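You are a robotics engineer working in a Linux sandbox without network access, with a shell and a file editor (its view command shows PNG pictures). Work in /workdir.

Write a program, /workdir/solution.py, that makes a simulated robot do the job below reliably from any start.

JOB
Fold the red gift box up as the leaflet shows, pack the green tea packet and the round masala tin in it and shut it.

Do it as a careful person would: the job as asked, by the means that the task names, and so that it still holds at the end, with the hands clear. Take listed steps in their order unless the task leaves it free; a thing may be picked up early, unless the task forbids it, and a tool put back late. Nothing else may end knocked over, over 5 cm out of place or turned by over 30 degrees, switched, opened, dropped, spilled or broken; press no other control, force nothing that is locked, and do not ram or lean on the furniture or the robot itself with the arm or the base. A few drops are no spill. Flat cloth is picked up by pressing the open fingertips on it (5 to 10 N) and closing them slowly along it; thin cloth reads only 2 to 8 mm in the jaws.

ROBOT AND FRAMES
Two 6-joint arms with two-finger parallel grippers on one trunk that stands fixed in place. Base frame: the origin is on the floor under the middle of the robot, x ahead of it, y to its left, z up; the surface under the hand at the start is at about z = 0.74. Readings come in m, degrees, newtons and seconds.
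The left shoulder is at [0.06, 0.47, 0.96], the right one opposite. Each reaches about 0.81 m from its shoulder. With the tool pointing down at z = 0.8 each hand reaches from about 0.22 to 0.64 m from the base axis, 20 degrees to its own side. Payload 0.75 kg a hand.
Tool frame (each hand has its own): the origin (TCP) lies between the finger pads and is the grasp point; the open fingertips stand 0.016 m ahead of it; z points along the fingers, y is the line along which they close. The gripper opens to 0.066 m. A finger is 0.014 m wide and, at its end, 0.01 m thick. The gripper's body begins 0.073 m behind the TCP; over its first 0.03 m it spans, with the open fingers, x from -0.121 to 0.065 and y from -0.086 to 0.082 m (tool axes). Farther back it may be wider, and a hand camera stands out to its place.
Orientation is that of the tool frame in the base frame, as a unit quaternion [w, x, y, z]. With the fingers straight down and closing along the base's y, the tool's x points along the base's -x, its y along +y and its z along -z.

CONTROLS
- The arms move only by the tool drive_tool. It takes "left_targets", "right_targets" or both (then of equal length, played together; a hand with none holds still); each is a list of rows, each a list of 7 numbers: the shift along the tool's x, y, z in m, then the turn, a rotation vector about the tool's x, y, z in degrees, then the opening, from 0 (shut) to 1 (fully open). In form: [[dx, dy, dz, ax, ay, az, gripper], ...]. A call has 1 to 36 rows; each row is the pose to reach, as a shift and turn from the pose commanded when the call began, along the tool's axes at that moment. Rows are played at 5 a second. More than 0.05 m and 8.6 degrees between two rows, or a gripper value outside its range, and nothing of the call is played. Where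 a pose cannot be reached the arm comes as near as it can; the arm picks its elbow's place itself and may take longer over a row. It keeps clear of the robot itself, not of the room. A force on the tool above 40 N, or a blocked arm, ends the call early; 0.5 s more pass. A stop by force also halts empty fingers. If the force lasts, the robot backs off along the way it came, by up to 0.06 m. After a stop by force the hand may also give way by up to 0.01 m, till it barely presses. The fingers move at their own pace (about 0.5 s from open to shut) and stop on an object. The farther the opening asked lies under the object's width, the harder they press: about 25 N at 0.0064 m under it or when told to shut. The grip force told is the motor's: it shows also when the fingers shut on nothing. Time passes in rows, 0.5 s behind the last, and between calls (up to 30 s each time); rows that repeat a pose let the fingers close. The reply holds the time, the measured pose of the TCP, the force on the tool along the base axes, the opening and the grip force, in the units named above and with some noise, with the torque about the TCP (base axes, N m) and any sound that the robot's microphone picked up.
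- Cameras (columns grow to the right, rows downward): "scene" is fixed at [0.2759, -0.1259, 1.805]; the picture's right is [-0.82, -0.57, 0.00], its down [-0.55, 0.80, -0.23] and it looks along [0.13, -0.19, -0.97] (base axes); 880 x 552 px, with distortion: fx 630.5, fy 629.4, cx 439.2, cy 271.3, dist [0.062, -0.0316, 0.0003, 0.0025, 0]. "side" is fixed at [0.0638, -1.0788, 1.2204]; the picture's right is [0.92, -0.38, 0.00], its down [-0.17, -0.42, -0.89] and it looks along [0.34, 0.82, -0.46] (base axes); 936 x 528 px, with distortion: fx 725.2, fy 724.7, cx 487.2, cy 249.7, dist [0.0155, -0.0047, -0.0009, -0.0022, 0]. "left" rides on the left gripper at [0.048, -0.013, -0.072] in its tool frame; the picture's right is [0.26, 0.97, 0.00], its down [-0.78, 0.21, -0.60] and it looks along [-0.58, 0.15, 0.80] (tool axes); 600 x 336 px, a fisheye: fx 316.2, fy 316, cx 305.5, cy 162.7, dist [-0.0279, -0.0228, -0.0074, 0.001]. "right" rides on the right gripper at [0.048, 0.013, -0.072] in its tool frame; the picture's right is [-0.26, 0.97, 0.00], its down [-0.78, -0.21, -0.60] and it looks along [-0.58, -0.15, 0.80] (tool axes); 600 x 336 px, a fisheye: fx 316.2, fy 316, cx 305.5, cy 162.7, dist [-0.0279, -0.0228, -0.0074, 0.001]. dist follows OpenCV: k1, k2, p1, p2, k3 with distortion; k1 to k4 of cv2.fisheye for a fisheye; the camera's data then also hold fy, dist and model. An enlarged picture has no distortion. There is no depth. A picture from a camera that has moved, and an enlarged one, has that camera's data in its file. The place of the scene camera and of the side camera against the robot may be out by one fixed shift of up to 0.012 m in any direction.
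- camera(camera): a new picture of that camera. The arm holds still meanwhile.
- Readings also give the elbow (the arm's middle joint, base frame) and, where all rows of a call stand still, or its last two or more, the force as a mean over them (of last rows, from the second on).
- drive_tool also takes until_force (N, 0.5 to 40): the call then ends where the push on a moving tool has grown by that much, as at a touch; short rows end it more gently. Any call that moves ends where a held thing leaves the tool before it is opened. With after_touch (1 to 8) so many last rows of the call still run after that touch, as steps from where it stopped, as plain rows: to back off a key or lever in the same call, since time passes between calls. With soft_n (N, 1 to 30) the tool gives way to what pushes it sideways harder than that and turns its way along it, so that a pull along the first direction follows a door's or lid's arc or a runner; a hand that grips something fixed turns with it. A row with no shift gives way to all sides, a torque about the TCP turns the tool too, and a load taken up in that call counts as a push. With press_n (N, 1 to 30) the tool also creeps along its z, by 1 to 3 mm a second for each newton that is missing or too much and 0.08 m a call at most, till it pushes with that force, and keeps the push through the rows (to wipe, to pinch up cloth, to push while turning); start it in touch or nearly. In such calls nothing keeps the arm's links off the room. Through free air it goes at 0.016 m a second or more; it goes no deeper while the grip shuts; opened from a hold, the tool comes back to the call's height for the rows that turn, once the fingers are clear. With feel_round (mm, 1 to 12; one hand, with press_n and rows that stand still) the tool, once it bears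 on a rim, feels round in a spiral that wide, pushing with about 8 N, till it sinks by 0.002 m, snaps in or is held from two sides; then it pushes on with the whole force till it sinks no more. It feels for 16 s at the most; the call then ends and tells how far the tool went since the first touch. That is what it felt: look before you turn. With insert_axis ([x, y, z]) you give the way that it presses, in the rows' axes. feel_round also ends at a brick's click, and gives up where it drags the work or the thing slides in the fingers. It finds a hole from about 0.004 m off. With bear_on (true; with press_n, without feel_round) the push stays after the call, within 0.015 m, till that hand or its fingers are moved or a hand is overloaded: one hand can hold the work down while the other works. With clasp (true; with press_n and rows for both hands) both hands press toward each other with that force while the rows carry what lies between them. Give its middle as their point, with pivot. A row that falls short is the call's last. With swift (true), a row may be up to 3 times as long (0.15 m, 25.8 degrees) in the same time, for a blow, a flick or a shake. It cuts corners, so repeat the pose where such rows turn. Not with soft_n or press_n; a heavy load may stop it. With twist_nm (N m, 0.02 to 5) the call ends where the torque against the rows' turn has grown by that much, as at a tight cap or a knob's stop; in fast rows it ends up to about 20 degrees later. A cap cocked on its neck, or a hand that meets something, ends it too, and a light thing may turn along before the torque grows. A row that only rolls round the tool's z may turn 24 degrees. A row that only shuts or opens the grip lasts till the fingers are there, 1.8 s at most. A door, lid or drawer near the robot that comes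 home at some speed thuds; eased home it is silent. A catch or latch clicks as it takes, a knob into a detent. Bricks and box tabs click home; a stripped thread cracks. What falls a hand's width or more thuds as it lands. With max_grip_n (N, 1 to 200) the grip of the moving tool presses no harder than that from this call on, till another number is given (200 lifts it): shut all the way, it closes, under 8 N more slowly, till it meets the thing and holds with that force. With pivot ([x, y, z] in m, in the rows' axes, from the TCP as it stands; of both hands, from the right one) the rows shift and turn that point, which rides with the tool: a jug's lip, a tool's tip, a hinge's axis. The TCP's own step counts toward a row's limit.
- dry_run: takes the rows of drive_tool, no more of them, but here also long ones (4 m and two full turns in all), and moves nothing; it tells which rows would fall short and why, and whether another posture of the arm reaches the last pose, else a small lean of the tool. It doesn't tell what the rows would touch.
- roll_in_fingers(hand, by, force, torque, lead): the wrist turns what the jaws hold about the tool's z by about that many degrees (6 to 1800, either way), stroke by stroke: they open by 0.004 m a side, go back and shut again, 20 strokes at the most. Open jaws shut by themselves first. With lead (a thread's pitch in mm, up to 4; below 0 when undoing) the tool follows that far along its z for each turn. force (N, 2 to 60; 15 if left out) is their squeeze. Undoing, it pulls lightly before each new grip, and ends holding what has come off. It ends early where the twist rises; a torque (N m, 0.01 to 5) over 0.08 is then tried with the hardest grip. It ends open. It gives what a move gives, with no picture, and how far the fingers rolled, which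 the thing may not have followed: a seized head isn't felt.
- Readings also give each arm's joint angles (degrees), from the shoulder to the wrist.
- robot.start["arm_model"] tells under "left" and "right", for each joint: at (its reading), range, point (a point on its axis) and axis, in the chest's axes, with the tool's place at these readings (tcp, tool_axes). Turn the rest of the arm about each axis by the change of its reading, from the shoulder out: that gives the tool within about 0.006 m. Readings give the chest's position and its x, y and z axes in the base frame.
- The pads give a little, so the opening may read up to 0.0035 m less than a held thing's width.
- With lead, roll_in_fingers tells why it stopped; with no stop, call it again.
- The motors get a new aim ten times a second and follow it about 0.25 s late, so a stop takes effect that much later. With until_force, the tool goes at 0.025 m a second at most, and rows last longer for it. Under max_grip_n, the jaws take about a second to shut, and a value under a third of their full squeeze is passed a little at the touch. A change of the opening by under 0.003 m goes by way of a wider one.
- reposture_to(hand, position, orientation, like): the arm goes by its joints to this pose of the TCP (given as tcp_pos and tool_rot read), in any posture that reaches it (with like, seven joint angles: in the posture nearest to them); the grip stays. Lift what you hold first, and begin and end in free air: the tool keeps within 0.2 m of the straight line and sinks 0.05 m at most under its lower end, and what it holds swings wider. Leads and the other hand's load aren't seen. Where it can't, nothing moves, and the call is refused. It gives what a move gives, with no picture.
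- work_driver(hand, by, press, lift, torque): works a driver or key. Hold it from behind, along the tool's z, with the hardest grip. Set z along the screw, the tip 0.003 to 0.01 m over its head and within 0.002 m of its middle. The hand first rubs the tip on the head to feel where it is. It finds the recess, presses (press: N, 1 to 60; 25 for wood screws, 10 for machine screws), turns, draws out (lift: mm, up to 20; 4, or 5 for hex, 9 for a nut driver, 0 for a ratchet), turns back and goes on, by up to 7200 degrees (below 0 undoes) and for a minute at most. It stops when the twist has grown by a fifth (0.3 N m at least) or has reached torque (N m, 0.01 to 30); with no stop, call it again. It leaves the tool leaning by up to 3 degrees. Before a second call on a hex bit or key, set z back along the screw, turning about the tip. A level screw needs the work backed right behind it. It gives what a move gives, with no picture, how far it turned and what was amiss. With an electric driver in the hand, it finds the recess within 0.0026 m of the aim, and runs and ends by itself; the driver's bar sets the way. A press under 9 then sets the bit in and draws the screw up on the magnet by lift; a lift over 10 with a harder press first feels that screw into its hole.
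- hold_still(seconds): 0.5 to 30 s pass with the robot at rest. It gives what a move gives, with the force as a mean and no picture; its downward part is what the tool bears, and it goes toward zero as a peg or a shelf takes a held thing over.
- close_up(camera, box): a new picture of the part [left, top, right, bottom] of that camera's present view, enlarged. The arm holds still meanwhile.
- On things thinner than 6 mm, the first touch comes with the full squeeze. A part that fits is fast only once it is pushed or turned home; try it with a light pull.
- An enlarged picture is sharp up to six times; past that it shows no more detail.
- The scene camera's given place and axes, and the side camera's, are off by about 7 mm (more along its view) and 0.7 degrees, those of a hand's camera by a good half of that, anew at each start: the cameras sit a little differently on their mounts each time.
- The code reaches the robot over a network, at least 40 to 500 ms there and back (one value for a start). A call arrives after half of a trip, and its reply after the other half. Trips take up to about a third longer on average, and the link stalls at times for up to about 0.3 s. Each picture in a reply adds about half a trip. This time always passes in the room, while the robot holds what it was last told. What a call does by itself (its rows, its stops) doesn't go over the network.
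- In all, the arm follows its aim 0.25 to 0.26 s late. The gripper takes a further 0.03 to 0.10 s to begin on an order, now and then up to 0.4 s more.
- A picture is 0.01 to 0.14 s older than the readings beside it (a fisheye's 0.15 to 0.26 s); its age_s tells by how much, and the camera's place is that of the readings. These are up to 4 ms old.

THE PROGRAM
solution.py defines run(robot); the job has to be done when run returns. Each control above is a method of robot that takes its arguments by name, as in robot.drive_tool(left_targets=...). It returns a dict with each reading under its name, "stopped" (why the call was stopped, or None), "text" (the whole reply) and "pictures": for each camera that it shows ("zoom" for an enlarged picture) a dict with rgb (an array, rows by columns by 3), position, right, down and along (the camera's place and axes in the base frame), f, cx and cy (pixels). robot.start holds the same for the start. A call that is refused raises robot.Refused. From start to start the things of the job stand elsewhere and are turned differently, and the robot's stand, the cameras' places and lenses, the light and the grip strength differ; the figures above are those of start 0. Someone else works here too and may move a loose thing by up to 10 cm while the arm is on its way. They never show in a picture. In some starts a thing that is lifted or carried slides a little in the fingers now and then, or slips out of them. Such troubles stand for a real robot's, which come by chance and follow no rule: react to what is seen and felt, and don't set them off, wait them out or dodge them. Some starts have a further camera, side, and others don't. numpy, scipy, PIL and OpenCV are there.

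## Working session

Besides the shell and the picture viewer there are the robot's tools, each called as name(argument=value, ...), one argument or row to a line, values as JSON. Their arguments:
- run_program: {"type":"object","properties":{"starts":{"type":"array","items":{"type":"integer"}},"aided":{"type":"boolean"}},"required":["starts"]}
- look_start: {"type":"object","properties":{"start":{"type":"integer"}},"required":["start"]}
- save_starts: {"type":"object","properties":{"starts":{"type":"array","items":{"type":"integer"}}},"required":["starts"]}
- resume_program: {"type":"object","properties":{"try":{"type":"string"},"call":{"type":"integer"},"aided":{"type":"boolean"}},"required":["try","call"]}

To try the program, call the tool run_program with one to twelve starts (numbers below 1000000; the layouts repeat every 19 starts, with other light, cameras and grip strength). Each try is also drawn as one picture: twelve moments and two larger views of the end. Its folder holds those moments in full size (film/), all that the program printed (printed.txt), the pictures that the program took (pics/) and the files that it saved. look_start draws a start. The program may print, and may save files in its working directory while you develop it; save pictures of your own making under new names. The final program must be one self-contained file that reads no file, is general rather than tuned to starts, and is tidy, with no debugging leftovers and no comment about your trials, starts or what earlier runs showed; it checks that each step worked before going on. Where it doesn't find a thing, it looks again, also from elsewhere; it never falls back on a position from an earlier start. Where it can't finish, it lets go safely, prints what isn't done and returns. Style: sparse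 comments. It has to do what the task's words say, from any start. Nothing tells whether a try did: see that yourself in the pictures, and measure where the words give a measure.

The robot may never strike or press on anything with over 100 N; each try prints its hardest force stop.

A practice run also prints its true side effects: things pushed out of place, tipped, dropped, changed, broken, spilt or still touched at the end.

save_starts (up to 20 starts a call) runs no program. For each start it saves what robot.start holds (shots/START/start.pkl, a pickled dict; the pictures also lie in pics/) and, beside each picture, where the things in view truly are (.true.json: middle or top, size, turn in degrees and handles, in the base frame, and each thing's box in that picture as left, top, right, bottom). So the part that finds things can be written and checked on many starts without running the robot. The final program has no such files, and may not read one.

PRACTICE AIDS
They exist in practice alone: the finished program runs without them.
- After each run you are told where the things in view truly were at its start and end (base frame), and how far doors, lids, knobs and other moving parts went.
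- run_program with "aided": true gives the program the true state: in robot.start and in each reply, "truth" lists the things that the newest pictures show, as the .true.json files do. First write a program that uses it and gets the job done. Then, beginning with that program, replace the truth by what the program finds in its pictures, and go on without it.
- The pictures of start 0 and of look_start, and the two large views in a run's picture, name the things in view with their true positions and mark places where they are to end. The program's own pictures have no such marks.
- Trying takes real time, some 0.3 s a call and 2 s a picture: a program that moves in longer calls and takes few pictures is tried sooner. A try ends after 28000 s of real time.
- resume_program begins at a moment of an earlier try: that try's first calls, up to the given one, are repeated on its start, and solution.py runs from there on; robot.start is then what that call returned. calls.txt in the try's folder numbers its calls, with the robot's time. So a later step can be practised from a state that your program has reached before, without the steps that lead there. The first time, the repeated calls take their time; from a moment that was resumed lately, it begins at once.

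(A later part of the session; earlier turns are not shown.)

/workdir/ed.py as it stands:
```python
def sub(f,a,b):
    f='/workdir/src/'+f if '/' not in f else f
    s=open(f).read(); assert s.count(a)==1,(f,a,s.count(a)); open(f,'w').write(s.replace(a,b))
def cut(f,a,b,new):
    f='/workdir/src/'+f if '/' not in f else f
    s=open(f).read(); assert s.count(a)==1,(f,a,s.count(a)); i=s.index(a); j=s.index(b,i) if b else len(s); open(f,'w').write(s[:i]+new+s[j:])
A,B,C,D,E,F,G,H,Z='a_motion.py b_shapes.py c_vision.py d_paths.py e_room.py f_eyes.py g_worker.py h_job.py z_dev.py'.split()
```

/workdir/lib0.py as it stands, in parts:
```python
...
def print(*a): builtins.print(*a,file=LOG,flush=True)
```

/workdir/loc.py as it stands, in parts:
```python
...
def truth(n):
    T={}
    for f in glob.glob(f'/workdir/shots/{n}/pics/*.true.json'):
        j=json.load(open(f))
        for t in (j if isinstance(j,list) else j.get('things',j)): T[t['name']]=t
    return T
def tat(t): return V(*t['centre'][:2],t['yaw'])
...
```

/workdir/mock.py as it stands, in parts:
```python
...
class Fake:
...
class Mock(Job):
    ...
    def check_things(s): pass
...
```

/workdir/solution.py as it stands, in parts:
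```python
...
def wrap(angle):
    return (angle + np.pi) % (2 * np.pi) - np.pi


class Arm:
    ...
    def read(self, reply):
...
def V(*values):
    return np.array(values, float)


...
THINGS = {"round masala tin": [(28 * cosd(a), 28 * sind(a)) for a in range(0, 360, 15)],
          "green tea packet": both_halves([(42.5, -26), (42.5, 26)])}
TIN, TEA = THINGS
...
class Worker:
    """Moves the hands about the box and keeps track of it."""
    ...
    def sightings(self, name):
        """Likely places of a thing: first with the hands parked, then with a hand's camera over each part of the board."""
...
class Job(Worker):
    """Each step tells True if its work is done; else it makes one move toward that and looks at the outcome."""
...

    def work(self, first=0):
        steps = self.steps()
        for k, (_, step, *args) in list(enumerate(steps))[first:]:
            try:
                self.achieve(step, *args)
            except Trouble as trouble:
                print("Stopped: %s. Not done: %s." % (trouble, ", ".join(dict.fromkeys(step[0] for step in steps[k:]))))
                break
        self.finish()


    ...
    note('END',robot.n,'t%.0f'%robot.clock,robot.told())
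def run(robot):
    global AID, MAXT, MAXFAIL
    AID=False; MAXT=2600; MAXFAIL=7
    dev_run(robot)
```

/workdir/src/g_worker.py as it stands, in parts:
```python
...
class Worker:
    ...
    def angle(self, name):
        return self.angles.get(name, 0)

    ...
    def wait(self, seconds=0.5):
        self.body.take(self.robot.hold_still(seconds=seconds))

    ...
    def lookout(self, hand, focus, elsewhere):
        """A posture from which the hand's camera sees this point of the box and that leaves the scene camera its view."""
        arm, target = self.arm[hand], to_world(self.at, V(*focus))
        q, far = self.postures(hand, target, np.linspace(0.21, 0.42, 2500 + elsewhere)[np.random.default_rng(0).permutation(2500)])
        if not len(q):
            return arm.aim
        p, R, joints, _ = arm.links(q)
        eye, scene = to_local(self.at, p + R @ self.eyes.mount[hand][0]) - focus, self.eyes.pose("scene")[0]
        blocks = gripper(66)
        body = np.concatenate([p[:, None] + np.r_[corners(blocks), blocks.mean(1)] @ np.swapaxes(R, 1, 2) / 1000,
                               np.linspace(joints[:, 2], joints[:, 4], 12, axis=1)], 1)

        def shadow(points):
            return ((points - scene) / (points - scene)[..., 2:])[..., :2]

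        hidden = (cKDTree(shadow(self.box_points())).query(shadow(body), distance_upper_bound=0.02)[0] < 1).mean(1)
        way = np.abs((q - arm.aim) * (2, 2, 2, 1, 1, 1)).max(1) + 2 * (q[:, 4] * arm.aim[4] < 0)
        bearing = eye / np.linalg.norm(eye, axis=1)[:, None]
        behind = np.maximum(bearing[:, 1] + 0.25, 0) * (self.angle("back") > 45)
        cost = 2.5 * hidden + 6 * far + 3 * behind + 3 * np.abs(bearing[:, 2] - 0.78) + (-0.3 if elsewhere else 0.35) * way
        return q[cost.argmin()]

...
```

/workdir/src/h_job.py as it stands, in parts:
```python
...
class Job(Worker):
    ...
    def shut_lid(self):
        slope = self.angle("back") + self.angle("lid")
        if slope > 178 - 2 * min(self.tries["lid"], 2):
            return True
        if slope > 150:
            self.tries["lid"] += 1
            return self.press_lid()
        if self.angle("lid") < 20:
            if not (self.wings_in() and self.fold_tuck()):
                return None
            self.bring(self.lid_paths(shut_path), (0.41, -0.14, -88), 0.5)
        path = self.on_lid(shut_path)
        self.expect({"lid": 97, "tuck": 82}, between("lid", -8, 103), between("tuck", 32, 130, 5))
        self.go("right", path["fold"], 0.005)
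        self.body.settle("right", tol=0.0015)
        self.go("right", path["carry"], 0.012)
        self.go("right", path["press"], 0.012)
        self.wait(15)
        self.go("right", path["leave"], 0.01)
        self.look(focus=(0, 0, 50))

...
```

```bash
cd /workdir; export OMP_NUM_THREADS=1; cat > /tmp/p.py <<'E'
from ed import *
sub(H,'self.wait(15)','self.wait(30)')
sub(G,'''        behind = np.maximum(bearing[:, 1] + 0.25, 0) * (self.angle("back") > 45)
''','''        # An open lid hides the box from behind, and that is where a shut one shows its front edge against the board.
        behind = np.maximum(bearing[:, 1] * (1 if self.angle("lid") < 70 else -1) + 0.25, 0) * (self.angle("back") > 45)
''')
E
python3 /tmp/p.py; cat mk.sh; cat mock.py | head -70; sed -n 1,149p src/a_motion.py; cat src/b_shapes.py | head -30; head -13 src/c_vision.py
```

```text
cat src/[a-y]_*.py src/z_dev.py $1 > solution.py
grep -E "^(def|class) " solution.py | sed -E 's/^(def|class) ([A-Za-z_0-9]+).*/\2/' | sort | uniq -d | grep -v "^find_thing$" | sed 's/^/DUPLICATE /'
python3 -m pyflakes solution.py 2>/dev/null | head -5
from loc import *
import traceback
_g={}
for _f in sorted(glob.glob('/workdir/src/[a-y]_*.py')): exec(compile(open(_f).read(),_f,'exec'))
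class Fake:
    class Refused(Exception): pass
    def __init__(s,n):
        s.start=load(n); s.r={k:v for k,v in s.start.items() if k!='pictures'}; s.a={h:Arm(s.start,h) for h in HANDS}; s.t=0; s.n=0; s.min={h:0.001 for h in HANDS}
        s.r.update(text='',stopped=None)
    def put(s,h,p,R,q=None):
        a=s.a[h]; q=a.nearest(p+TIP*R[:,2],R,a.q if q is None else q)[0]; x,y,z,w=Rot.from_matrix(R).as_quat()
        s.r.update({h+'_tcp_pos':p,h+'_tool_rot':[w,x,y,z],h+'_joint angles':np.insert(np.degrees(q*a.sign),2,0)}); a.read(s.r)
    def drive_tool(s,max_grip_n=None,**k):
        for key,rows in k.items():
            h=key.split('_')[0]; p0,R0=s.a[h].told; p0=p0-TIP*R0[:,2]; last=np.zeros(7); assert 1<=len(rows)<=36
            for r in rows:
                r=np.array(r); assert np.linalg.norm(r[:3]-last[:3])<.0501,('step',r,last)
                assert np.degrees(np.linalg.norm(log(exp(np.radians(last[3:6])).T@exp(np.radians(r[3:6])))))<8.6; last=r
                s.put(h,p0+R0@r[:3],R0@exp(np.radians(r[3:6])))
            s.r[h+'_grip_width']=max(r[6]*OPEN,s.min[h])
        s.t+=len(rows)/5+.8; s.n+=1; return dict(s.r)
    def reposture_to(s,hand,position,orientation,like):
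        w,x,y,z=orientation; s.put(hand,np.array(position),Rot.from_quat([x,y,z,w]).as_matrix(),np.radians(like)[JOINTS]*s.a[hand].sign); s.t+=5; s.n+=1; return dict(s.r)
    def hold_still(s,seconds): s.t+=seconds+.3; s.n+=1; return dict(s.r)
    def camera(s,camera): s.t+=.5; s.n+=1; return {'pictures':s.start['pictures']}
def find_thing(view,name,near,span,height=0): return V(*near),.9
Body.settle=lambda s,*a,**k: setattr(s.robot,'t',s.robot.t+1.5)
class Mock(Job):
    def find_blank(s): return None
    def calibrate(s,hand):
        s.park(partner(hand)); s.park(hand); s.find_blank(); vs=s.viewpoints(hand,15 if hand=='right' else 11); s.out+=' %d views'%len(vs)
        for q in vs: s.travel(hand,q,OPEN)
        s.park(hand); s.calibrated.add(hand)
    def find_thing(s,name):
        if name in s.room.things: s.out+=' RAKED'; s.room.things[name]=s.room.things[name]+(-.06,.035,0)
        else: s.room.things[name]=tat(s.T[name])
    def check_things(s): pass
    def glance(s,h): s.robot.t+=2
    def has(s,h,n): return True
    def look(s,hand='right',focus=(0,0,30)):
        q=s.lookout(hand,focus,0); s.out+=' L' if q is not s.arm[hand].aim else ' NOLOOKOUT'; s.travel(hand,q); s.unsure=[]; s.robot.t+=3; return [type("v",(),{"free":np.ones(1)})]
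    def slide(s,h,path,flip,way): s.out+=' [%s %s]'%(h[0]+str(path['hold'][-1][0][:2].round()),way[-1]); super().slide(h,path,flip,way)
    def pick(s,name,*g): s.out+=' pick%s'%(g,); super().pick(name,*g)
    def set_down(s,hand,path,at=None): s.out+=' down%s'%(at,); super().set_down(hand,path,at)
    def achieve(s,step,*args,**k):
        if step.__name__==UPTO: raise Trouble('end')
        s.out=''; t0,c0=s.robot.t,time.process_time()
        def logged(*a):
            try: return step(*a)
            except Trouble as e: s.out+='\n     TROUBLE %s %s'%(e,[f.name for f in traceback.extract_tb(e.__traceback__)][1:6]); raise
        try: super().achieve(logged,*args,moves=5+2*(step.__name__ in('clear_place',)))
        finally:
            if VERB or 'TROUBLE' in s.out or 'NOLOOK' in s.out: print('  ',step.__name__,*args,'sim %.0f cpu %.0f'%(s.robot.t-t0,time.process_time()-c0),re.sub(' +',' ',s.out),flush=True)
VERB='-v' in sys.argv
import os; UPTO=os.environ.get('UPTO')
if __name__=='__main__':
  for n in map(int,[a for a in sys.argv[1:] if a!='-v']):
    r=Fake(n); j=Mock(r); j.T={**truth(n%19+19*(n<19)),**truth(n)}; j.at=tat(j.T['red gift box']); j.room.board=tat(j.T['grey work board']); c0=time.process_time()
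    j.eyes.view=lambda *a,**k: None
    print('LAYOUT',n,flush=True); j.work(); print('  total sim %.0f calls %d cpu %.0f'%(r.t,r.n,time.process_time()-c0),flush=True)
import heapq
import re
from collections import Counter
from itertools import product

import cv2
import numpy as np
from scipy.optimize import least_squares
from scipy.spatial import ConvexHull, cKDTree
from scipy.spatial.distance import cdist
from scipy.spatial.transform import Rotation as Rot

X, Y, Z = np.eye(3)
DOWN = np.diag([-1.0, 1.0, -1.0])
HANDS = ("left", "right")
JOINTS = [0, 1, 3, 4, 5, 6]
BOARD_Z = 0.746
TIP = 0.016
OPEN = 0.066
CROOK = np.arctan2(0.0596, 0.3)
STIFF = np.array([50.0, 280.0, 240.0, 30.0, 40.0, 12.0])
PLAY = np.radians([0.3, 0.23, 0.3, 0.19, 0.15, 0.28])
LOADED_PLAY = np.radians([0, 0.055, 0.03, 0, 0, 0])
SAG = np.radians([0, 0.13, 0.13, 0.67, 0.33, 0])


class Trouble(Exception):
    pass


def unit(v):
    v = np.asarray(v, float)
    return v / np.linalg.norm(v)


def spin(axis, angle):
    x, y, z = axis
    K = np.array([[0, -z, y], [z, 0, -x], [-y, x, 0]])
    return np.eye(3) + np.sin(angle) * K + (1 - np.cos(angle)) * K @ K


def rot(axis, degrees):
    return spin(unit(axis), np.radians(degrees))


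def exp(v):
    n = np.linalg.norm(v)
    return spin(np.asarray(v) / n, n) if n > 1e-12 else np.eye(3)


def log(R):
    v = np.array([R[2, 1] - R[1, 2], R[0, 2] - R[2, 0], R[1, 0] - R[0, 1]]) / 2
    s, c = np.linalg.norm(v), (np.trace(R) - 1) / 2
    if c < -0.9:
        return Rot.from_matrix(R).as_rotvec()
    return v * (np.arctan2(s, c) / s) if s > 1e-12 else v


def frame(z, y):
    z = unit(z)
    y = unit(np.asarray(y, float) - z * (np.asarray(y, float) @ z))
    return np.c_[np.cross(y, z), y, z]


def about(axis, angle):
    c, s = np.cos(angle), np.sin(angle)
    i, j = (axis + 1) % 3, (axis + 2) % 3
    R = np.zeros(np.shape(angle) + (3, 3))
    R[..., axis, axis], R[..., i, i], R[..., j, j], R[..., j, i], R[..., i, j] = 1, c, c, s, -s
    return R


def wrap(angle):
    return (angle + np.pi) % (2 * np.pi) - np.pi


class Arm:
    """Kinematics of one arm. Poses are those of the point between the fingertips."""

    def __init__(self, start, hand):
        m = start["arm_model"][hand]
        self.hand = hand
        P = np.array(m["point"])[JOINTS] @ np.array(start["chest axes"]) + start["chest position"]
        self.shoulder = P[1]
        self.upper, self.fore = np.linalg.norm(P[2] - P[1]), np.linalg.norm(P[4] - P[2])
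        self.reach = np.linalg.norm(np.array(m["tcp"]) - m["point"][5]) + TIP
        self.sign = np.where([1, 0, 0, 1, 0, 1], np.sign(m["axis"][0][2]), 1)
        self.limits = np.radians(m["range"])[JOINTS] + np.radians([1.0, -1.0])
        self.offset = np.zeros(6)
        self.bias = np.zeros(6)
        self.read(start)
        self.sync()
        self.grip = self.width

    def links(self, q):
        """The tool's place and turn, and each joint's place and axis, for any number of postures."""
        R, p, P, A = np.eye(3), self.shoulder + 0 * q[..., :3], [], []
        bones = (0 * Z, self.upper * (np.sin(CROOK) * X + np.cos(CROOK) * Z), self.fore * Z, 0 * Z, 0 * Z, self.reach * Z)
        for i, (axis, bone) in enumerate(zip((2, 1, 1, 2, 1, 2), bones)):
            R = R @ about(axis, q[..., i])
            P.append(p)
            A.append(R[..., axis])
            p = p + R @ bone
        return p, R, np.stack(P, -2), np.stack(A, -2)

    def fk(self, q):
        return self.links(q)[:2]

    def ik(self, p, R, flip=False):
        """Joint angles for any number of poses, and how far each lies inside the arm's range (radians)."""
        w = p - self.reach * R[..., 2] - self.shoulder
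        r, a, b = np.hypot(w[..., 0], w[..., 1]), self.upper, self.fore
        c = (r * r + w[..., 2] ** 2 - a * a - b * b) / (2 * a * b)
        bend = np.arccos(np.clip(c, -1, 1))
        yaw = np.arctan2(w[..., 1], w[..., 0])
        lift = np.arctan2(r, w[..., 2]) - np.arctan2(b * np.sin(bend), a + b * np.cos(bend))
        M = about(1, -lift - bend) @ about(2, -yaw) @ R
        s = np.where(flip, -1, 1)
        q = np.stack([yaw, lift - CROOK, bend + CROOK, np.arctan2(s * M[..., 1, 2], s * M[..., 0, 2]),
                      s * np.arccos(np.clip(M[..., 2, 2], -1, 1)), np.arctan2(s * M[..., 2, 1], -s * M[..., 2, 0])], -1)
        room = np.minimum(q - self.offset - self.limits[:, 0], self.limits[:, 1] - q + self.offset).min(-1)
        return q, np.minimum(room, (0.97 - c) * 2)

    def nearest(self, p, R, q):
        both, room = self.ik(np.array([p, p]), np.array([R, R]), np.array([False, True]))
        k = np.abs(both - q).sum(1).argmin()
        return both[k], room[k]

    def read(self, reply):
        h = self.hand
        w, x, y, z = reply[h + "_tool_rot"]
        R = Rot.from_quat([x, y, z, w]).as_matrix()
        self.told = (np.array(reply[h + "_tcp_pos"]) + TIP * R[:, 2], R)
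        q = np.radians(reply[h + "_joint angles"])[JOINTS] * self.sign
        fine = self.nearest(*self.told, q)[0]
        self.q = fine if np.abs(fine - q).max() < 0.02 else q
        self.width = reply[h + "_grip_width"]
        self.force, self.torque = np.array(reply[h + "_ft_force"]), np.array(reply[h + "_wrist_torque"])

    def sync(self, cmd=None):
        self.cmd = cmd or self.told
        self.aim = self.q + self.offset
        self.way = np.zeros(6)
        self.push = np.zeros(3)

    def pose(self):
        return self.fk(self.q + self.offset)

    def goal(self):


def V(*values):
    return np.array(values, float)


def sind(degrees):
    return np.sin(np.radians(degrees))


def cosd(degrees):
    return np.cos(np.radians(degrees))


def aimed(z, x):
    z = unit(z)
    return frame(z, np.cross(z, x))


def both_halves(half):
    return half + [(-x, y) for x, y in reversed(half) if x]


def blank():
    """Panels of the blank in mm, x to the right and y toward the lid: parent, a point of the crease, way out, outline."""
    ear = [(83.3, 58), (132, 58), (135.2, 62), (135.2, 96), (111, 110.5), (83.3, 112)]
    wing = [(77.7, 116), (86, 117), (95, 121.5), (102, 127), (116.7, 143.5), (127.5, 162), (127.5, 200.5), (77.7, 219.5)]
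    panels = {
        "base": (None, (0, 0), (0, 0), both_halves([(86, -56), (86, 56)])),
        "front": ("base", (0, -56), (0, -1), both_halves([(0, -103.5), (5, -105), (8.7, -108.5), (10, -113.5), (83.3, -113.5), (83.3, -56)])),


def balance(rgb):
    """The colour that grey things have in this camera."""
    rgb = cv2.GaussianBlur(rgb.astype(np.float32), (0, 0), 1).reshape(-1, 3) + 3
    neutral = (np.abs(np.log(rgb / rgb[:, 1:2])).max(1) < 0.25) & (rgb[:, 1] > np.percentile(rgb[:, 1], 55))
    return np.median(rgb[neutral], 0) if neutral.sum() > 500 else np.full(3, 160.0)


def given_pose(picture):
    return np.array(picture["position"], float), Rot.from_matrix(np.c_[picture["right"], picture["down"], picture["along"]]).as_matrix()
```

```bash
cd /workdir; export OMP_NUM_THREADS=1; cat > mkfinal.py <<'E'
import glob,re
s='"""Folds the red gift box, packs the masala tin and the tea packet in it and shuts it."""\n\n'+''.join(open(f).read() for f in sorted(glob.glob('src/[a-y]_*.py')))
for a,b in (('def work(self, first=0):','def work(self):'),('list(enumerate(steps))[first:]','enumerate(steps)')):
    assert s.count(a)==1; s=s.replace(a,b)
s+='\n\ndef run(robot):\n    Job(robot).work()\n'
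open('solution.py','w').write(s)
names=set(re.findall(r'^\s*(?:def|class) (\w+)',s,re.M))|set(re.findall(r'^([A-Z_]+) =',s,re.M))|set(re.findall(r'self\.(\w+)',s))
print('used once:',[n for n in names if len(re.findall(r'\b%s\b'%n,s))<2])
import builtins,symtable
g={}; exec(compile(s,'solution.py','exec'),g)
def walk(t):
    for y in t.get_symbols():
        if y.is_global() and y.is_referenced() and y.get_name() not in g and not hasattr(builtins,y.get_name()): print('UNDEFINED',y.get_name(),t.get_name())
    for c in t.get_children(): walk(c)
walk(symtable.symtable(s,'s','exec'))
print(len(s.splitlines()),'lines')
E
python3 mkfinal.py; grep -n "#" solution.py | cut -c1-190; grep -n "note(\|print(\|open(" solution.py; (python3 mock.py -v 0 2>&1 | tail -12 > /tmp/m0 & python3 mock.py -v 13 2>&1 | tail -7 > /tmp/m1; wait); cat /tmp/m0 /tmp/m1 | cut -c1-200
```

```text
used once: ['wrap', 'run']
UNDEFINED panel top
UNDEFINED k top
UNDEFINED a top
2335 lines
200:                # The jaws make a change of under 3 mm by way of a wider opening.
748:                # The label is pale, lighter than what lies round the tin and than the writing in its middle.
759:# Waypoints are (place in mm, orientation, opening in mm, push in N) in the box's frame. s = 1 is its right side.
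1039:        # The fingertip bears by its outer corner till the tuck is square to the lid, then by its inner one.
1583:        # An open lid hides the box from behind, and that is where a shut one shows its front edge against the board.
1692:        # A pressed blank drags on the board, and the arm must lead by that force.
1855:        # The tool rocks till the pinning finger bears enough of a load that the squeeze can't make slip.
1869:        # The edge creeps off the fingertip, so the lift is brisk.
2010:        # The gripping pads slide down, which drags the inner wall's tabs into their slots.
2291:                print("Looking again: %s." % reason)
2321:                print("While clearing away:", trouble)
2329:                print("Stopped: %s. Not done: %s." % (trouble, ", ".join(dict.fromkeys(step[0] for step in steps[k:]))))
   fold_ear back -1 sim 54 cpu 4  L
   fold_ear front -1 sim 39 cpu 1  L
   roll_side -1 sim 115 cpu 4  L L L
   roll_side 1 sim 169 cpu 17  L [r[ 28. -59.] [ 0.405 -0.16 -405. ]] L L L L
   pack round masala tin sim 75 cpu 7  [r[ 28. -59.] [ 0.405 -0.16 -390. ]] L pick('right', 180, 20, 0) downNone L
   make_room sim 20 cpu 1  L
   pack green tea packet sim 40 cpu 5  pick('right', 0, 12, 0) downNone L
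   fold_wing -1 sim 60 cpu 3  L
   fold_wing 1 sim 93 cpu 6  [r[ 28. -59.] [ 0.435 -0.14 -442.5 ]] L L
   fold_tuck sim 47 cpu 4  [r[ 28. -59.] [ 0.405 -0.16 -457.5 ]] L L
   shut_lid sim 58 cpu 1  L
  total sim 1433 calls 425 cpu 104
   make_room sim 21 cpu 1  L
   pack green tea packet sim 63 cpu 5  pick('right', 180, 12, 0) downNone L
   fold_wing -1 sim 74 cpu 4  [r[ 28. -59.] [ 0.405 -0.16 -435. ]] L L
   fold_wing 1 sim 90 cpu 6  [r[ 28. -59.] [ 0.405 -0.16 -450. ]] L L
   fold_tuck sim 26 cpu 1  L
   shut_lid sim 58 cpu 1  L
  total sim 1444 calls 434 cpu 102
```

```bash
cd /workdir; export OMP_NUM_THREADS=1; cat t42.py; ls runs/099_start76/state*|tr '\n' ' '
```

```text
import sys; sys.argv=['x']
from mock import *
def restore(run,n):
    S=pickle.load(open('runs/%s/state%04d.pkl'%(run,n),'rb')); r=Fake(1); r.start=pickle.load(open('runs/%s/start.pkl'%run,'rb'))
    j=Mock(r)
    for k,o in dict(job=j,body=j.body,eyes=j.eyes,room=j.room,**j.arm).items(): o.__dict__.update(S[k])
    return j
def segd(a,b,c,d):
    return 1000*cdist(np.linspace(a,b,20),np.linspace(c,d,20)).min()
if __name__=='__main__':
  for s,n,res in ((38,602,'F'),(41,523,'F'),(47,528,'F'),(56,526,'F'),(56,553,'F'),(46,592,'F'),(40,635,'ok'),(43,571,'ok'),(54,607,'ok'),(46,663,'ok'),(47,603,'ok'),(56,640,'ok')):
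    j=restore('085_start%d'%s,n); L,Rr=j.arm['left'],j.arm['right']
    pl,Rl,Jl,_=L.links(L.aim); tilt=np.degrees(np.arccos(-Rl[2,2]))
    path=break_rim_path(1,30,22); m=j.room.margin('right',path,j.at[None],tall_points(j.angles))[0]
    out=[]
    for flip in (0,1):
        if m[flip]<-1: continue
        p,R,_,_=j.world(path['raise'][-1:])[0]; q=Rr.ik(p,R,flip)[0]; p,R,J,_=Rr.links(q)
        bl=gripper(2); pts=pl+np.r_[corners(bl),bl.mean(1)]@Rl.T/1000
        out.append('flip%d m%.1f grip %.0f wr-wr %.0f hand-hand %.0f fore-hand %.0f hand-fore %.0f fore-fore %.0f'%(flip,m[flip],gap_to(bl,(pts-p)@R*1000).min(),1000*np.linalg.norm(J[4]-Jl[4]),segd(p-.09*R[:,2],J[4],pl-.09*Rl[:,2],Jl[4]),segd(J[2],J[4],pl-.09*Rl[:,2],Jl[4]),segd(p-.09*R[:,2],J[4],Jl[2],Jl[4]),segd(J[2],J[4],Jl[2],Jl[4])))
    print(s,res,j.at.round(3),'tilt %.0f x.Z %.2f'%(tilt,Rl[2,0]),list(j.holding),np.degrees(L.aim).round(),*out)
runs/099_start76/state0000.pkl runs/099_start76/state0066.pkl runs/099_start76/state0093.pkl runs/099_start76/state0115.pkl runs/099_start76/state0157.pkl runs/099_start76/state0180.pkl runs/099_start76/state0205.pkl runs/099_start76/state0237.pkl runs/099_start76/state0273.pkl runs/099_start76/state0294.pkl runs/099_start76/state0312.pkl runs/099_start76/state0368.pkl runs/099_start76/state0394.pkl runs/099_start76/state0412.pkl runs/099_start76/state0454.pkl runs/099_start76/state0478.pkl runs/099_start76/state0495.pkl runs/099_start76/state0514.pkl runs/099_start76/state0534.pkl runs/099_start76/state0568.pkl runs/099_start76/state0608.pkl runs/099_start76/state0656.pkl runs/099_start76/state0674.pkl runs/099_start76/state0693.pkl runs/099_start76/state0724.pkl runs/099_start76/state0753.pkl runs/099_start76/state0782.pkl runs/099_start76/state0811.pkl runs/099_start76/state0840.pkl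 runs/099_start76/state0869.pkl 
```

```bash
cd /workdir; export OMP_NUM_THREADS=1; python3 - <<'E'
from ed import *
cut(A,'def wrap(angle):','class Arm:','')
E
cat > t61.py <<'E'
import sys; sys.argv=['x']
import mock, loc
from mock import *
mock.find_thing=loc.find_thing
r=Fake(0); r.close_up=lambda camera,box: {'pictures':{'zoom':r.start['pictures']['scene']}}
j=Mock(r); j.out=''; j.T={**truth(19),**truth(0)}; j.at=tat(j.T['red gift box']); j.room.board=tat(j.T['grey work board'])
for name in THINGS:
    t=time.process_time(); print(name,tat(j.T[name]),[(a.round(3).tolist(),round(float(s),2)) for a,s in j.sightings(name)],r.n,time.process_time()-t)
j.room.things={TEA:V(.35,-.6,0),TIN:V(.3,-.43,0)}; j.find_thing=lambda n: print('search',n)
Worker.check_things(j); print(j.room.things)
E
python3 t61.py; python3 mkfinal.py; cp solution.py final_0620.py
```

```text
round masala tin [ 0.395 -0.048 16.   ] [([0.404, -0.054, 0.0], 0.77), ([0.428, -0.65, 0.0], 0.2), ([0.226, -0.144, 0.0], 0.16), ([0.596, -0.151, 0.0], 0.28), ([0.404, -0.054, 0.0], 0.77), ([0.404, -0.054, 0.0], 0.77), ([0.404, -0.054, 0.0], 0.77), ([0.404, -0.054, 0.0], 0.77), ([0.404, -0.054, 0.0], 0.77)] 44 49.819469268
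green tea packet [  0.541  -0.13  113.   ] [([0.553, -0.138, -66.9], 0.98), ([0.421, -0.054, 2.25], 0.08), ([-0.061, -0.485, 72.15], 0.02), ([0.554, -0.138, -65.85], 0.63), ([0.553, -0.138, -66.9], 0.98), ([0.553, -0.138, -66.9], 0.98), ([0.553, -0.138, -66.9], 0.98), ([0.553, -0.138, -66.9], 0.98), ([0.553, -0.138, -66.9], 0.98)] 86 139.644267194
{'green tea packet': array([ 0.35, -0.6 ,  0.  ]), 'round masala tin': array([ 0.3 , -0.43,  0.  ])}
used once: ['run']
UNDEFINED panel top
UNDEFINED k top
UNDEFINED a top
2331 lines
```

run_program(
  starts=[200,201,202,203,204,205,206,207,208,209,210,211],
)

```text
start 200: the program ran to its end; ended at 2018 s after 960 calls; force stops 0; side effects: none; picture: runs/100_start200/film.png
truly, at the start (base frame, m): red gift box middle [0.303, -0.187, 0.747], turned -158.0 degrees; green tea packet middle [0.579, 0.129, 0.754], turned 48.0 degrees; red gift box inside top [0.305, -0.191, 0.748], turned -158.0 degrees; round masala tin middle [0.47, 0.064, 0.754], turned -68.0 degrees; grey work board middle [0.371, -0.204, 0.743], turned -135.0 degrees; red gift box back wall middle [0.335, -0.266, 0.747], turned to -0.0 degrees (shut 90.0, open 0.0); red gift box left back ear middle [0.435, -0.224, 0.747], turned to 0.0 degrees (shut 90.0, open 0.0); red gift box left outer wall middle [0.41, -0.144, 0.747], turned to 0.0 degrees (shut 90.0, open 0.0); red gift box left wall top middle [0.439, -0.133, 0.747], turned to -0.0 degrees (shut 90.0, open 0.0); red gift box lid middle [0.367, -0.344, 0.747], turned to -0.0 degrees (shut 90.0, open 0.0); red gift box front wall middle [0.272, -0.109, 0.747], turned to 0.0 degrees (shut 90.0, open 0.0); red gift box left lid wing middle [0.459, -0.308,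 0.747], turned to 0.0 degrees (shut 90.0, open 0.0); red gift box left inner wall middle [0.468, -0.121, 0.747], turned to -0.0 degrees (shut 90.0, open 0.0); red gift box right back ear middle [0.234, -0.305, 0.747], turned to 0.0 degrees (shut 90.0, open 0.0); red gift box left front ear middle [0.372, -0.07, 0.747], turned to -0.0 degrees (shut 90.0, open 0.0); red gift box right outer wall middle [0.197, -0.23, 0.747], turned to 0.0 degrees (shut 90.0, open 0.0)
truly, at the end (base frame, m): red gift box middle [0.381, -0.139, 0.747], turned -97.0 degrees; green tea packet middle [0.387, -0.117, 0.756], turned 172.0 degrees; red gift box inside top [0.385, -0.14, 0.748], turned -97.0 degrees; round masala tin middle [0.398, -0.183, 0.756], turned -59.0 degrees; red gift box right wall top middle [0.371, -0.222, 0.805], turned to 88.2 degrees (shut 90.0, open 0.0); yellow napkin middle [0.343, -0.681, 0.754]; red gift box right outer wall middle [0.37, -0.225, 0.776], turned to 89.5 degrees (shut 90.0, open 0.0); red gift box right front ear middle [0.339, -0.218, 0.774], turned to 89.5 degrees (shut 90.0, open 0.0); red gift box right inner wall middle [0.371, -0.219, 0.777], turned to 91.1 degrees (shut 90.0, open 0.0); red gift box right lid wing middle [0.376, -0.216, 0.781], turned to 91.8 degrees (shut 90.0, open 0.0); red gift box right back ear middle [0.404, -0.226, 0.776], turned to 89.5 degrees (shut 90.0, open 0.0); grey work board middle [0.371, -0.204, 0.743], turned -135.0 degrees; leaflet middle [0.639, -0.426, 0.873], turned -134.0 degrees; red gift box lid middle [0.387, -0.14, 0.803], turned to 96.7 degrees (shut 90.0, open 0.0); red gift box front wall middle [0.325, -0.132, 0.776], turned to 89.8 degrees (shut 90.0, open 0.0); red gift box tuck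 flap middle [0.33, -0.133, 0.775], turned to 82.4 degrees (shut 90.0, open 0.0)
truly, parts that move: red gift box back wall turns from 90 (shut) to 0 (open) degrees: -0 at the start, -0.8 to 145.3 on the way, 85.5 at the end; red gift box left back ear turns from 90 (shut) to 0 (open) degrees: 0 at the start, -10.1 to 144.6 on the way, 89.5 at the end; red gift box left outer wall turns from 90 (shut) to 0 (open) degrees: 0 at the start, -2.2 to 89.7 on the way, 89.5 at the end; red gift box left wall top turns from 90 (shut) to 0 (open) degrees: -0 at the start, -1.2 to 90.8 on the way, 88.1 at the end; red gift box lid turns from 90 (shut) to 0 (open) degrees: -0 at the start, -1.4 to 96.8 on the way, 96.7 at the end; red gift box front wall turns from 90 (shut) to 0 (open) degrees: 0 at the start, -0.4 to 145.4 on the way, 89.8 at the end; red gift box left lid wing turns from 90 (shut) to 0 (open) degrees: 0 at the start, 0 to 159.1 on the way, 92.8 at the end; red gift box left inner wall turns from 90 (shut) to 0 (open) degrees: -0 at the start, -0.1 to 106.4 on the way, 91.2 at the end

start 201: the program ran to its end; ended at 1940 s after 898 calls; force stops 0; side effects: none; picture: runs/100_start201/film.png
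truly, at the start (base frame, m): red gift box middle [0.348, -0.203, 0.747], turned -70.0 degrees; green tea packet middle [0.442, 0.135, 0.754], turned 155.0 degrees; red gift box inside top [0.352, -0.201, 0.748], turned -70.0 degrees; round masala tin middle [0.287, 0.202, 0.754], turned -25.0 degrees; red gift box back wall middle [0.428, -0.174, 0.747], turned to -0.0 degrees (shut 90.0, open 0.0); red gift box front wall middle [0.268, -0.231, 0.747], turned to 0.0 degrees (shut 90.0, open 0.0); red gift box right outer wall middle [0.387, -0.311, 0.747], turned to 0.0 degrees (shut 90.0, open 0.0); grey work board middle [0.406, -0.134, 0.743], turned -90.0 degrees; red gift box right back ear middle [0.463, -0.276, 0.747], turned to 0.0 degrees (shut 90.0, open 0.0); red gift box right front ear middle [0.306, -0.333, 0.747], turned to -0.0 degrees (shut 90.0, open 0.0); red gift box left outer wall middle [0.309, -0.094, 0.747], turned to 0.0 degrees (shut 90.0, open 0.0); red gift box right wall top middle [0.397, -0.34, 0.747], turned to -0.0 degrees (shut 90.0, open 0.0); red gift box left back ear middle [0.39, -0.073, 0.747], turned to 0.0 degrees (shut 90.0, open 0.0); red gift box left front ear middle [0.233, -0.129, 0.747], turned to -0.0 degrees (shut 90.0, open 0.0); red gift box left wall top middle [0.298, -0.065, 0.747], turned to -0.0 degrees (shut 90.0, open 0.0); red gift box right inner wall middle [0.408, -0.369, 0.747], turned to -0.0 degrees (shut 90.0, open 0.0)
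truly, at the end (base frame, m): red gift box middle [0.392, -0.144, 0.747], turned -96.0 degrees; green tea packet middle [0.394, -0.122, 0.756], turned 174.0 degrees; red gift box inside top [0.396, -0.144, 0.748], turned -96.0 degrees; round masala tin middle [0.401, -0.186, 0.756], turned 112.0 degrees; red gift box right wall top middle [0.383, -0.227, 0.805], turned to 89.3 degrees (shut 90.0, open 0.0); red gift box right front ear middle [0.352, -0.224, 0.774], turned to 89.5 degrees (shut 90.0, open 0.0); red gift box right outer wall middle [0.383, -0.229, 0.776], turned to 89.5 degrees (shut 90.0, open 0.0); red gift box right inner wall middle [0.384, -0.224, 0.777], turned to 90.0 degrees (shut 90.0, open 0.0); red gift box right lid wing middle [0.389, -0.22, 0.781], turned to 92.7 degrees (shut 90.0, open 0.0); red gift box right back ear middle [0.417, -0.23, 0.776], turned to 89.5 degrees (shut 90.0, open 0.0); red gift box lid middle [0.397, -0.144, 0.803], turned to 96.6 degrees (shut 90.0, open 0.0); red gift box front wall middle [0.336, -0.138, 0.776], turned to 89.9 degrees (shut 90.0, open 0.0); red gift box tuck flap middle [0.341, -0.139, 0.775], turned to 82.4 degrees (shut 90.0, open 0.0); red gift box back wall middle [0.45, -0.15, 0.776], turned to 85.5 degrees (shut 90.0, open 0.0)
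truly, parts that move: red gift box back wall turns from 90 (shut) to 0 (open) degrees: -0 at the start, -0.3 to 145.3 on the way, 85.5 at the end; red gift box front wall turns from 90 (shut) to 0 (open) degrees: 0 at the start, -0.1 to 145.9 on the way, 89.9 at the end; red gift box right outer wall turns from 90 (shut) to 0 (open) degrees: 0 at the start, -0.3 to 90.2 on the way, 89.5 at the end; red gift box right back ear turns from 90 (shut) to 0 (open) degrees: 0 at the start, -26.9 to 151.2 on the way, 89.5 at the end; red gift box right front ear turns from 90 (shut) to 0 (open) degrees: -0 at the start, -27.5 to 151.6 on the way, 89.5 at the end; red gift box left outer wall turns from 90 (shut) to 0 (open) degrees: 0 at the start, -0.1 to 89.7 on the way, 89.5 at the end; red gift box right wall top turns from 90 (shut) to 0 (open) degrees: -0 at the start, -1.3 to 95.2 on the way, 89.3 at the end; red gift box left back ear turns from 90 (shut) to 0 (open) degrees: 0 at the start, -9.9 to 146.8 on the way, 89.5 at the end

start 202: the program ran to its end; ended at 1814 s after 846 calls; force stops 0; side effects: none; picture: runs/100_start202/film.png
truly, at the start (base frame, m): red gift box middle [0.376, -0.108, 0.747], turned -92.0 degrees; green tea packet middle [0.475, 0.214, 0.754], turned -148.0 degrees; red gift box inside top [0.38, -0.108, 0.748], turned -92.0 degrees; round masala tin middle [0.279, 0.193, 0.754], turned -99.0 degrees; red gift box front wall middle [0.292, -0.105, 0.747], turned to 0.0 degrees (shut 90.0, open 0.0); red gift box left inner wall middle [0.382, 0.069, 0.747], turned to -0.0 degrees (shut 90.0, open 0.0); red gift box right front ear middle [0.289, -0.213, 0.747], turned to -0.0 degrees (shut 90.0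, open 0.0); red gift box right outer wall middle [0.372, -0.223, 0.747], turned to 0.0 degrees (shut 90.0, open 0.0); red gift box left wall top middle [0.381, 0.038, 0.747], turned to -0.0 degrees (shut 90.0, open 0.0); grey work board middle [0.445, -0.136, 0.743], turned -90.0 degrees; red gift box left front ear middle [0.297, 0.003, 0.747], turned to -0.0 degrees (shut 90.0, open 0.0); red gift box right wall top middle [0.371, -0.255, 0.747], turned to -0.0 degrees (shut 90.0, open 0.0); red gift box left outer wall middle [0.38, 0.007, 0.747], turned to 0.0 degrees (shut 90.0, open 0.0); red gift box back wall middle [0.461, -0.111, 0.747], turned to -0.0 degrees (shut 90.0, open 0.0); red gift box right back ear middle [0.456, -0.219, 0.747], turned to 0.0 degrees (shut 90.0, open 0.0); red gift box right inner wall middle [0.37, -0.285, 0.747], turned to -0.0 degrees (shut 90.0, open 0.0)
truly, at the end (base frame, m): red gift box middle [0.418, -0.176, 0.747], turned -44.0 degrees; green tea packet middle [0.475, 0.214, 0.754], turned -148.0 degrees; red gift box inside top [0.421, -0.173, 0.748], turned -44.0 degrees; round masala tin middle [0.279, 0.193, 0.754], turned -99.0 degrees; red gift box right front ear middle [0.457, -0.256, 0.774], turned to 88.9 degrees (shut 90.0, open 0.0); red gift box front wall middle [0.38, -0.216, 0.776], turned to 91.0 degrees (shut 90.0, open 0.0); red gift box right inner wall middle [0.487, -0.242, 0.808], turned to 72.8 degrees (shut 90.0, open 0.0); red gift box right wall top middle [0.506, -0.261, 0.795], turned to 34.1 degrees (shut 90.0, open 0.0); red gift box right outer wall middle [0.493, -0.248, 0.77], turned to 51.6 degrees (shut 90.0, open 0.0); red gift box tuck flap middle [0.465, -0.128, 0.94], turned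 to 0.0 degrees (shut 90.0, open 0.0); red gift box right lid wing middle [0.533, -0.2, 0.861], turned to 0.3 degrees (shut 90.0, open 0.0); red gift box lid middle [0.462, -0.131, 0.86], turned to 0.1 degrees (shut 90.0, open 0.0); red gift box right back ear middle [0.502, -0.211, 0.776], turned to 86.7 degrees (shut 90.0, open 0.0); red gift box left front ear middle [0.337, -0.14, 0.774], turned to 89.5 degrees (shut 90.0, open 0.0); red gift box left wall top middle [0.358, -0.117, 0.805], turned to 87.8 degrees (shut 90.0, open 0.0); red gift box left inner wall middle [0.36, -0.119, 0.777], turned to 91.5 degrees (shut 90.0, open 0.0)
truly, parts that move: red gift box front wall turns from 90 (shut) to 0 (open) degrees: 0 at the start, -0.5 to 145.4 on the way, 91 at the end; red gift box left inner wall turns from 90 (shut) to 0 (open) degrees: -0 at the start, -0.4 to 107.5 on the way, 91.5 at the end; red gift box right front ear turns from 90 (shut) to 0 (open) degrees: -0 at the start, -26.4 to 151.7 on the way, 88.9 at the end; red gift box right outer wall turns from 90 (shut) to 0 (open) degrees: 0 at the start, -0.2 to 90.5 on the way, 51.6 at the end; red gift box left wall top turns from 90 (shut) to 0 (open) degrees: -0 at the start, -0.5 to 94.3 on the way, 87.8 at the end; red gift box left front ear turns from 90 (shut) to 0 (open) degrees: -0 at the start, -11.1 to 151.5 on the way, 89.5 at the end; red gift box right wall top turns from 90 (shut) to 0 (open) degrees: -0 at the start, -0.3 to 74 on the way, 34.1 at the end; red gift box left outer wall turns from 90 (shut) to 0 (open) degrees: 0 at the start, -0.1 to 90.4 on the way, 89.5 at the end
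Stopped: it didn't come out right. Not done: the right side wall, packing the tin, making room for the tea, packing the tea, the left wing, the right wing, the tuck flap, shutting the lid.

start 203: the program ran to its end; ended at 1634 s after 874 calls; force stops 0; side effects: none; picture: runs/100_start203/film.png
truly, at the start (base frame, m): red gift box middle [0.417, -0.319, 0.747], turned 160.0 degrees; green tea packet middle [0.522, -0.112, 0.754], turned 139.0 degrees; red gift box inside top [0.416, -0.323, 0.748], turned 160.0 degrees; round masala tin middle [0.407, -0.056, 0.754], turned 90.0 degrees; red gift box right front ear middle [0.345, -0.203, 0.747], turned to -0.0 degrees (shut 90.0, open 0.0); red gift box right back ear middle [0.287, -0.36, 0.747], turned to 0.0 degrees (shut 90.0, open 0.0); grey work board middle [0.284, -0.427, 0.743], turned -135.0 degrees; red gift box right lid wing middle [0.265, -0.445, 0.747], turned to 0.0 degrees (shut 90.0, open 0.0); red gift box back wall middle [0.387, -0.399, 0.747], turned to -0.0 degrees (shut 90.0, open 0.0); red gift box lid middle [0.358, -0.478, 0.747], turned to -0.0 degrees (shut 90.0, open 0.0); red gift box right outer wall middle [0.309, -0.279, 0.747], turned to 0.0 degrees (shut 90.0, open 0.0); red gift box tuck flap middle [0.33, -0.553, 0.747], turned to -0.0 degrees (shut 90.0, open 0.0); red gift box right inner wall middle [0.251, -0.258, 0.747], turned to -0.0 degrees (shut 90.0, open 0.0); red gift box right wall top middle [0.28, -0.268, 0.747], turned to -0.0 degrees (shut 90.0, open 0.0); red gift box left lid wing middle [0.451, -0.514, 0.747], turned to 0.0 degrees (shut 90.0, open 0.0); red gift box left back ear middle [0.489, -0.435, 0.747], turned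 to 0.0 degrees (shut 90.0, open 0.0)
truly, at the end (base frame, m): red gift box middle [0.4, -0.162, 0.747], turned -96.0 degrees; green tea packet middle [0.408, -0.138, 0.756], turned 175.0 degrees; red gift box inside top [0.404, -0.163, 0.748], turned -96.0 degrees; round masala tin middle [0.412, -0.204, 0.756], turned 83.0 degrees; grey work board middle [0.285, -0.427, 0.743], turned -135.0 degrees; red gift box right wall top middle [0.391, -0.246, 0.805], turned to 90.2 degrees (shut 90.0, open 0.0); red gift box right front ear middle [0.36, -0.242, 0.774], turned to 89.5 degrees (shut 90.0, open 0.0); red gift box right outer wall middle [0.391, -0.248, 0.776], turned to 89.5 degrees (shut 90.0, open 0.0); red gift box right inner wall middle [0.391, -0.243, 0.776], turned to 89.0 degrees (shut 90.0, open 0.0); red gift box right lid wing middle [0.397, -0.239, 0.781], turned to 91.9 degrees (shut 90.0, open 0.0); red gift box right back ear middle [0.424, -0.249, 0.776], turned to 89.5 degrees (shut 90.0, open 0.0); leaflet middle [0.565, -0.618, 0.873], turned -137.0 degrees; red gift box lid middle [0.405, -0.163, 0.803], turned to 96.6 degrees (shut 90.0, open 0.0); red gift box front wall middle [0.344, -0.156, 0.776], turned to 90.3 degrees (shut 90.0, open 0.0); red gift box tuck flap middle [0.349, -0.157, 0.775], turned to 82.4 degrees (shut 90.0, open 0.0); red gift box back wall middle [0.458, -0.168, 0.776], turned to 85.5 degrees (shut 90.0, open 0.0)
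truly, parts that move: red gift box right front ear turns from 90 (shut) to 0 (open) degrees: -0 at the start, -24.1 to 152.1 on the way, 89.5 at the end; red gift box right back ear turns from 90 (shut) to 0 (open) degrees: 0 at the start, -26.4 to 151.4 on the way, 89.5 at the end; red gift box right lid wing turns from 90 (shut) to 0 (open) degrees: 0 at the start, 0 to 157.9 on the way, 91.9 at the end; red gift box back wall turns from 90 (shut) to 0 (open) degrees: -0 at the start, -0.3 to 145.2 on the way, 85.5 at the end; red gift box lid turns from 90 (shut) to 0 (open) degrees: -0 at the start, -1.5 to 96.8 on the way, 96.6 at the end; red gift box right outer wall turns from 90 (shut) to 0 (open) degrees: 0 at the start, -0.1 to 90.1 on the way, 89.5 at the end; red gift box tuck flap turns from 90 (shut) to 0 (open) degrees: -0 at the start, -0 to 114 on the way, 82.4 at the end; red gift box right inner wall turns from 90 (shut) to 0 (open) degrees: -0 at the start, -0.1 to 108.3 on the way, 89 at the end
Looking again: the round masala tin is not in the hand.

start 204: the program ran to its end; ended at 1526 s after 807 calls; force stops 0; side effects: none; picture: runs/100_start204/film.png
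truly, at the start (base frame, m): red gift box middle [0.383, -0.117, 0.747], turned -90.0 degrees; green tea packet middle [0.533, 0.209, 0.754], turned -119.0 degrees; red gift box inside top [0.387, -0.117, 0.748], turned -90.0 degrees; round masala tin middle [0.321, 0.224, 0.754], turned -46.0 degrees; red gift box left inner wall middle [0.383, 0.06, 0.747], turned to -0.0 degrees (shut 90.0, open 0.0); red gift box left wall top middle [0.383, 0.029, 0.747], turned to -0.0 degrees (shut 90.0, open 0.0); red gift box front wall middle [0.298, -0.117, 0.747], turned to 0.0 degrees (shut 90.0, open 0.0); red gift box left front ear middle [0.299, -0.009, 0.747], turned to -0.0 degrees (shut 90.0, open 0.0); red gift box left outer wall middle [0.383, -0.002, 0.747], turned to 0.0 degrees (shut 90.0, open 0.0); red gift box right front ear middle [0.3, -0.225, 0.747], turned to -0.0 degrees (shut 90.0, open 0.0); red gift box left back ear middle [0.466, -0.009, 0.747], turned to 0.0 degrees (shut 90.0, open 0.0); red gift box right outer wall middle [0.383, -0.232, 0.747], turned to 0.0 degrees (shut 90.0, open 0.0); red gift box right wall top middle [0.383, -0.263, 0.747], turned to -0.0 degrees (shut 90.0, open 0.0); grey work board middle [0.456, -0.117, 0.743], turned -90.0 degrees; red gift box back wall middle [0.468, -0.117, 0.747], turned to -0.0 degrees (shut 90.0, open 0.0); red gift box right inner wall middle [0.383, -0.294, 0.747], turned to -0.0 degrees (shut 90.0, open 0.0)
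truly, at the end (base frame, m): red gift box middle [0.389, -0.159, 0.747], turned -87.0 degrees; green tea packet middle [0.391, -0.137, 0.756], turned 3.0 degrees; red gift box inside top [0.393, -0.159, 0.748], turned -87.0 degrees; round masala tin middle [0.406, -0.206, 0.756], turned 75.0 degrees; red gift box right wall top middle [0.394, -0.242, 0.805], turned to 87.3 degrees (shut 90.0, open 0.0); red gift box right front ear middle [0.363, -0.244, 0.774], turned to 89.5 degrees (shut 90.0, open 0.0); red gift box right outer wall middle [0.394, -0.245, 0.776], turned to 89.5 degrees (shut 90.0, open 0.0); red gift box right inner wall middle [0.394, -0.24, 0.777], turned to 92.0 degrees (shut 90.0, open 0.0); red gift box right lid wing middle [0.399, -0.235, 0.781], turned to 91.1 degrees (shut 90.0, open 0.0); red gift box right back ear middle [0.428, -0.24, 0.776], turned to 89.5 degrees (shut 90.0, open 0.0); red gift box lid middle [0.395, -0.158, 0.803], turned to 97.2 degrees (shut 90.0, open 0.0); red gift box front wall middle [0.333, -0.162, 0.776], turned to 90.1 degrees (shut 90.0, open 0.0); red gift box tuck flap middle [0.338, -0.162, 0.775], turned to 81.8 degrees (shut 90.0, open 0.0); red gift box back wall middle [0.448, -0.156, 0.776], turned to 85.0 degrees (shut 90.0, open 0.0)
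truly, parts that move: red gift box left inner wall turns from 90 (shut) to 0 (open) degrees: -0 at the start, -0 to 107.9 on the way, 91.1 at the end; red gift box left wall top turns from 90 (shut) to 0 (open) degrees: -0 at the start, -0.7 to 92.8 on the way, 88.2 at the end; red gift box front wall turns from 90 (shut) to 0 (open) degrees: 0 at the start, -0.3 to 145.6 on the way, 90.1 at the end; red gift box left front ear turns from 90 (shut) to 0 (open) degrees: -0 at the start, -9.7 to 151.7 on the way, 89.5 at the end; red gift box left outer wall turns from 90 (shut) to 0 (open) degrees: 0 at the start, -0.3 to 89.8 on the way, 89.5 at the end; red gift box right front ear turns from 90 (shut) to 0 (open) degrees: -0 at the start, -27.7 to 151.7 on the way, 89.5 at the end; red gift box left back ear turns from 90 (shut) to 0 (open) degrees: 0 at the start, -10.9 to 143.8 on the way, 89.5 at the end; red gift box right outer wall turns from 90 (shut) to 0 (open) degrees: 0 at the start, -0.1 to 90 on the way, 89.5 at the end

start 205: the program ran to its end; ended at 1811 s after 866 calls; force stops 0; side effects: none; picture: runs/100_start205/film.png
truly, at the start (base frame, m): red gift box middle [0.458, -0.163, 0.747], turned 153.0 degrees; green tea packet middle [0.392, 0.211, 0.754], turned 59.0 degrees; red gift box inside top [0.456, -0.166, 0.748], turned 153.0 degrees; round masala tin middle [0.31, 0.088, 0.754], turned 177.0 degrees; red gift box back wall middle [0.418, -0.238, 0.747], turned to -0.0 degrees (shut 90.0, open 0.0); red gift box lid middle [0.38, -0.313, 0.747], turned to -0.0 degrees (shut 90.0, open 0.0); red gift box right back ear middle [0.323, -0.187, 0.747], turned to 0.0 degrees (shut 90.0, open 0.0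); red gift box right lid wing middle [0.291, -0.269, 0.747], turned to 0.0 degrees (shut 90.0, open 0.0); grey work board middle [0.453, -0.165, 0.743], turned -89.0 degrees; red gift box right outer wall middle [0.355, -0.11, 0.747], turned to 0.0 degrees (shut 90.0, open 0.0); red gift box left back ear middle [0.515, -0.287, 0.747], turned to 0.0 degrees (shut 90.0, open 0.0); red gift box left lid wing middle [0.467, -0.36, 0.747], turned to 0.0 degrees (shut 90.0, open 0.0); red gift box tuck flap middle [0.343, -0.384, 0.747], turned to -0.0 degrees (shut 90.0, open 0.0); red gift box right wall top middle [0.328, -0.096, 0.747], turned to -0.0 degrees (shut 90.0, open 0.0); red gift box left outer wall middle [0.56, -0.216, 0.747], turned to 0.0 degrees (shut 90.0, open 0.0); red gift box right inner wall middle [0.3, -0.081, 0.747], turned to -0.0 degrees (shut 90.0, open 0.0)
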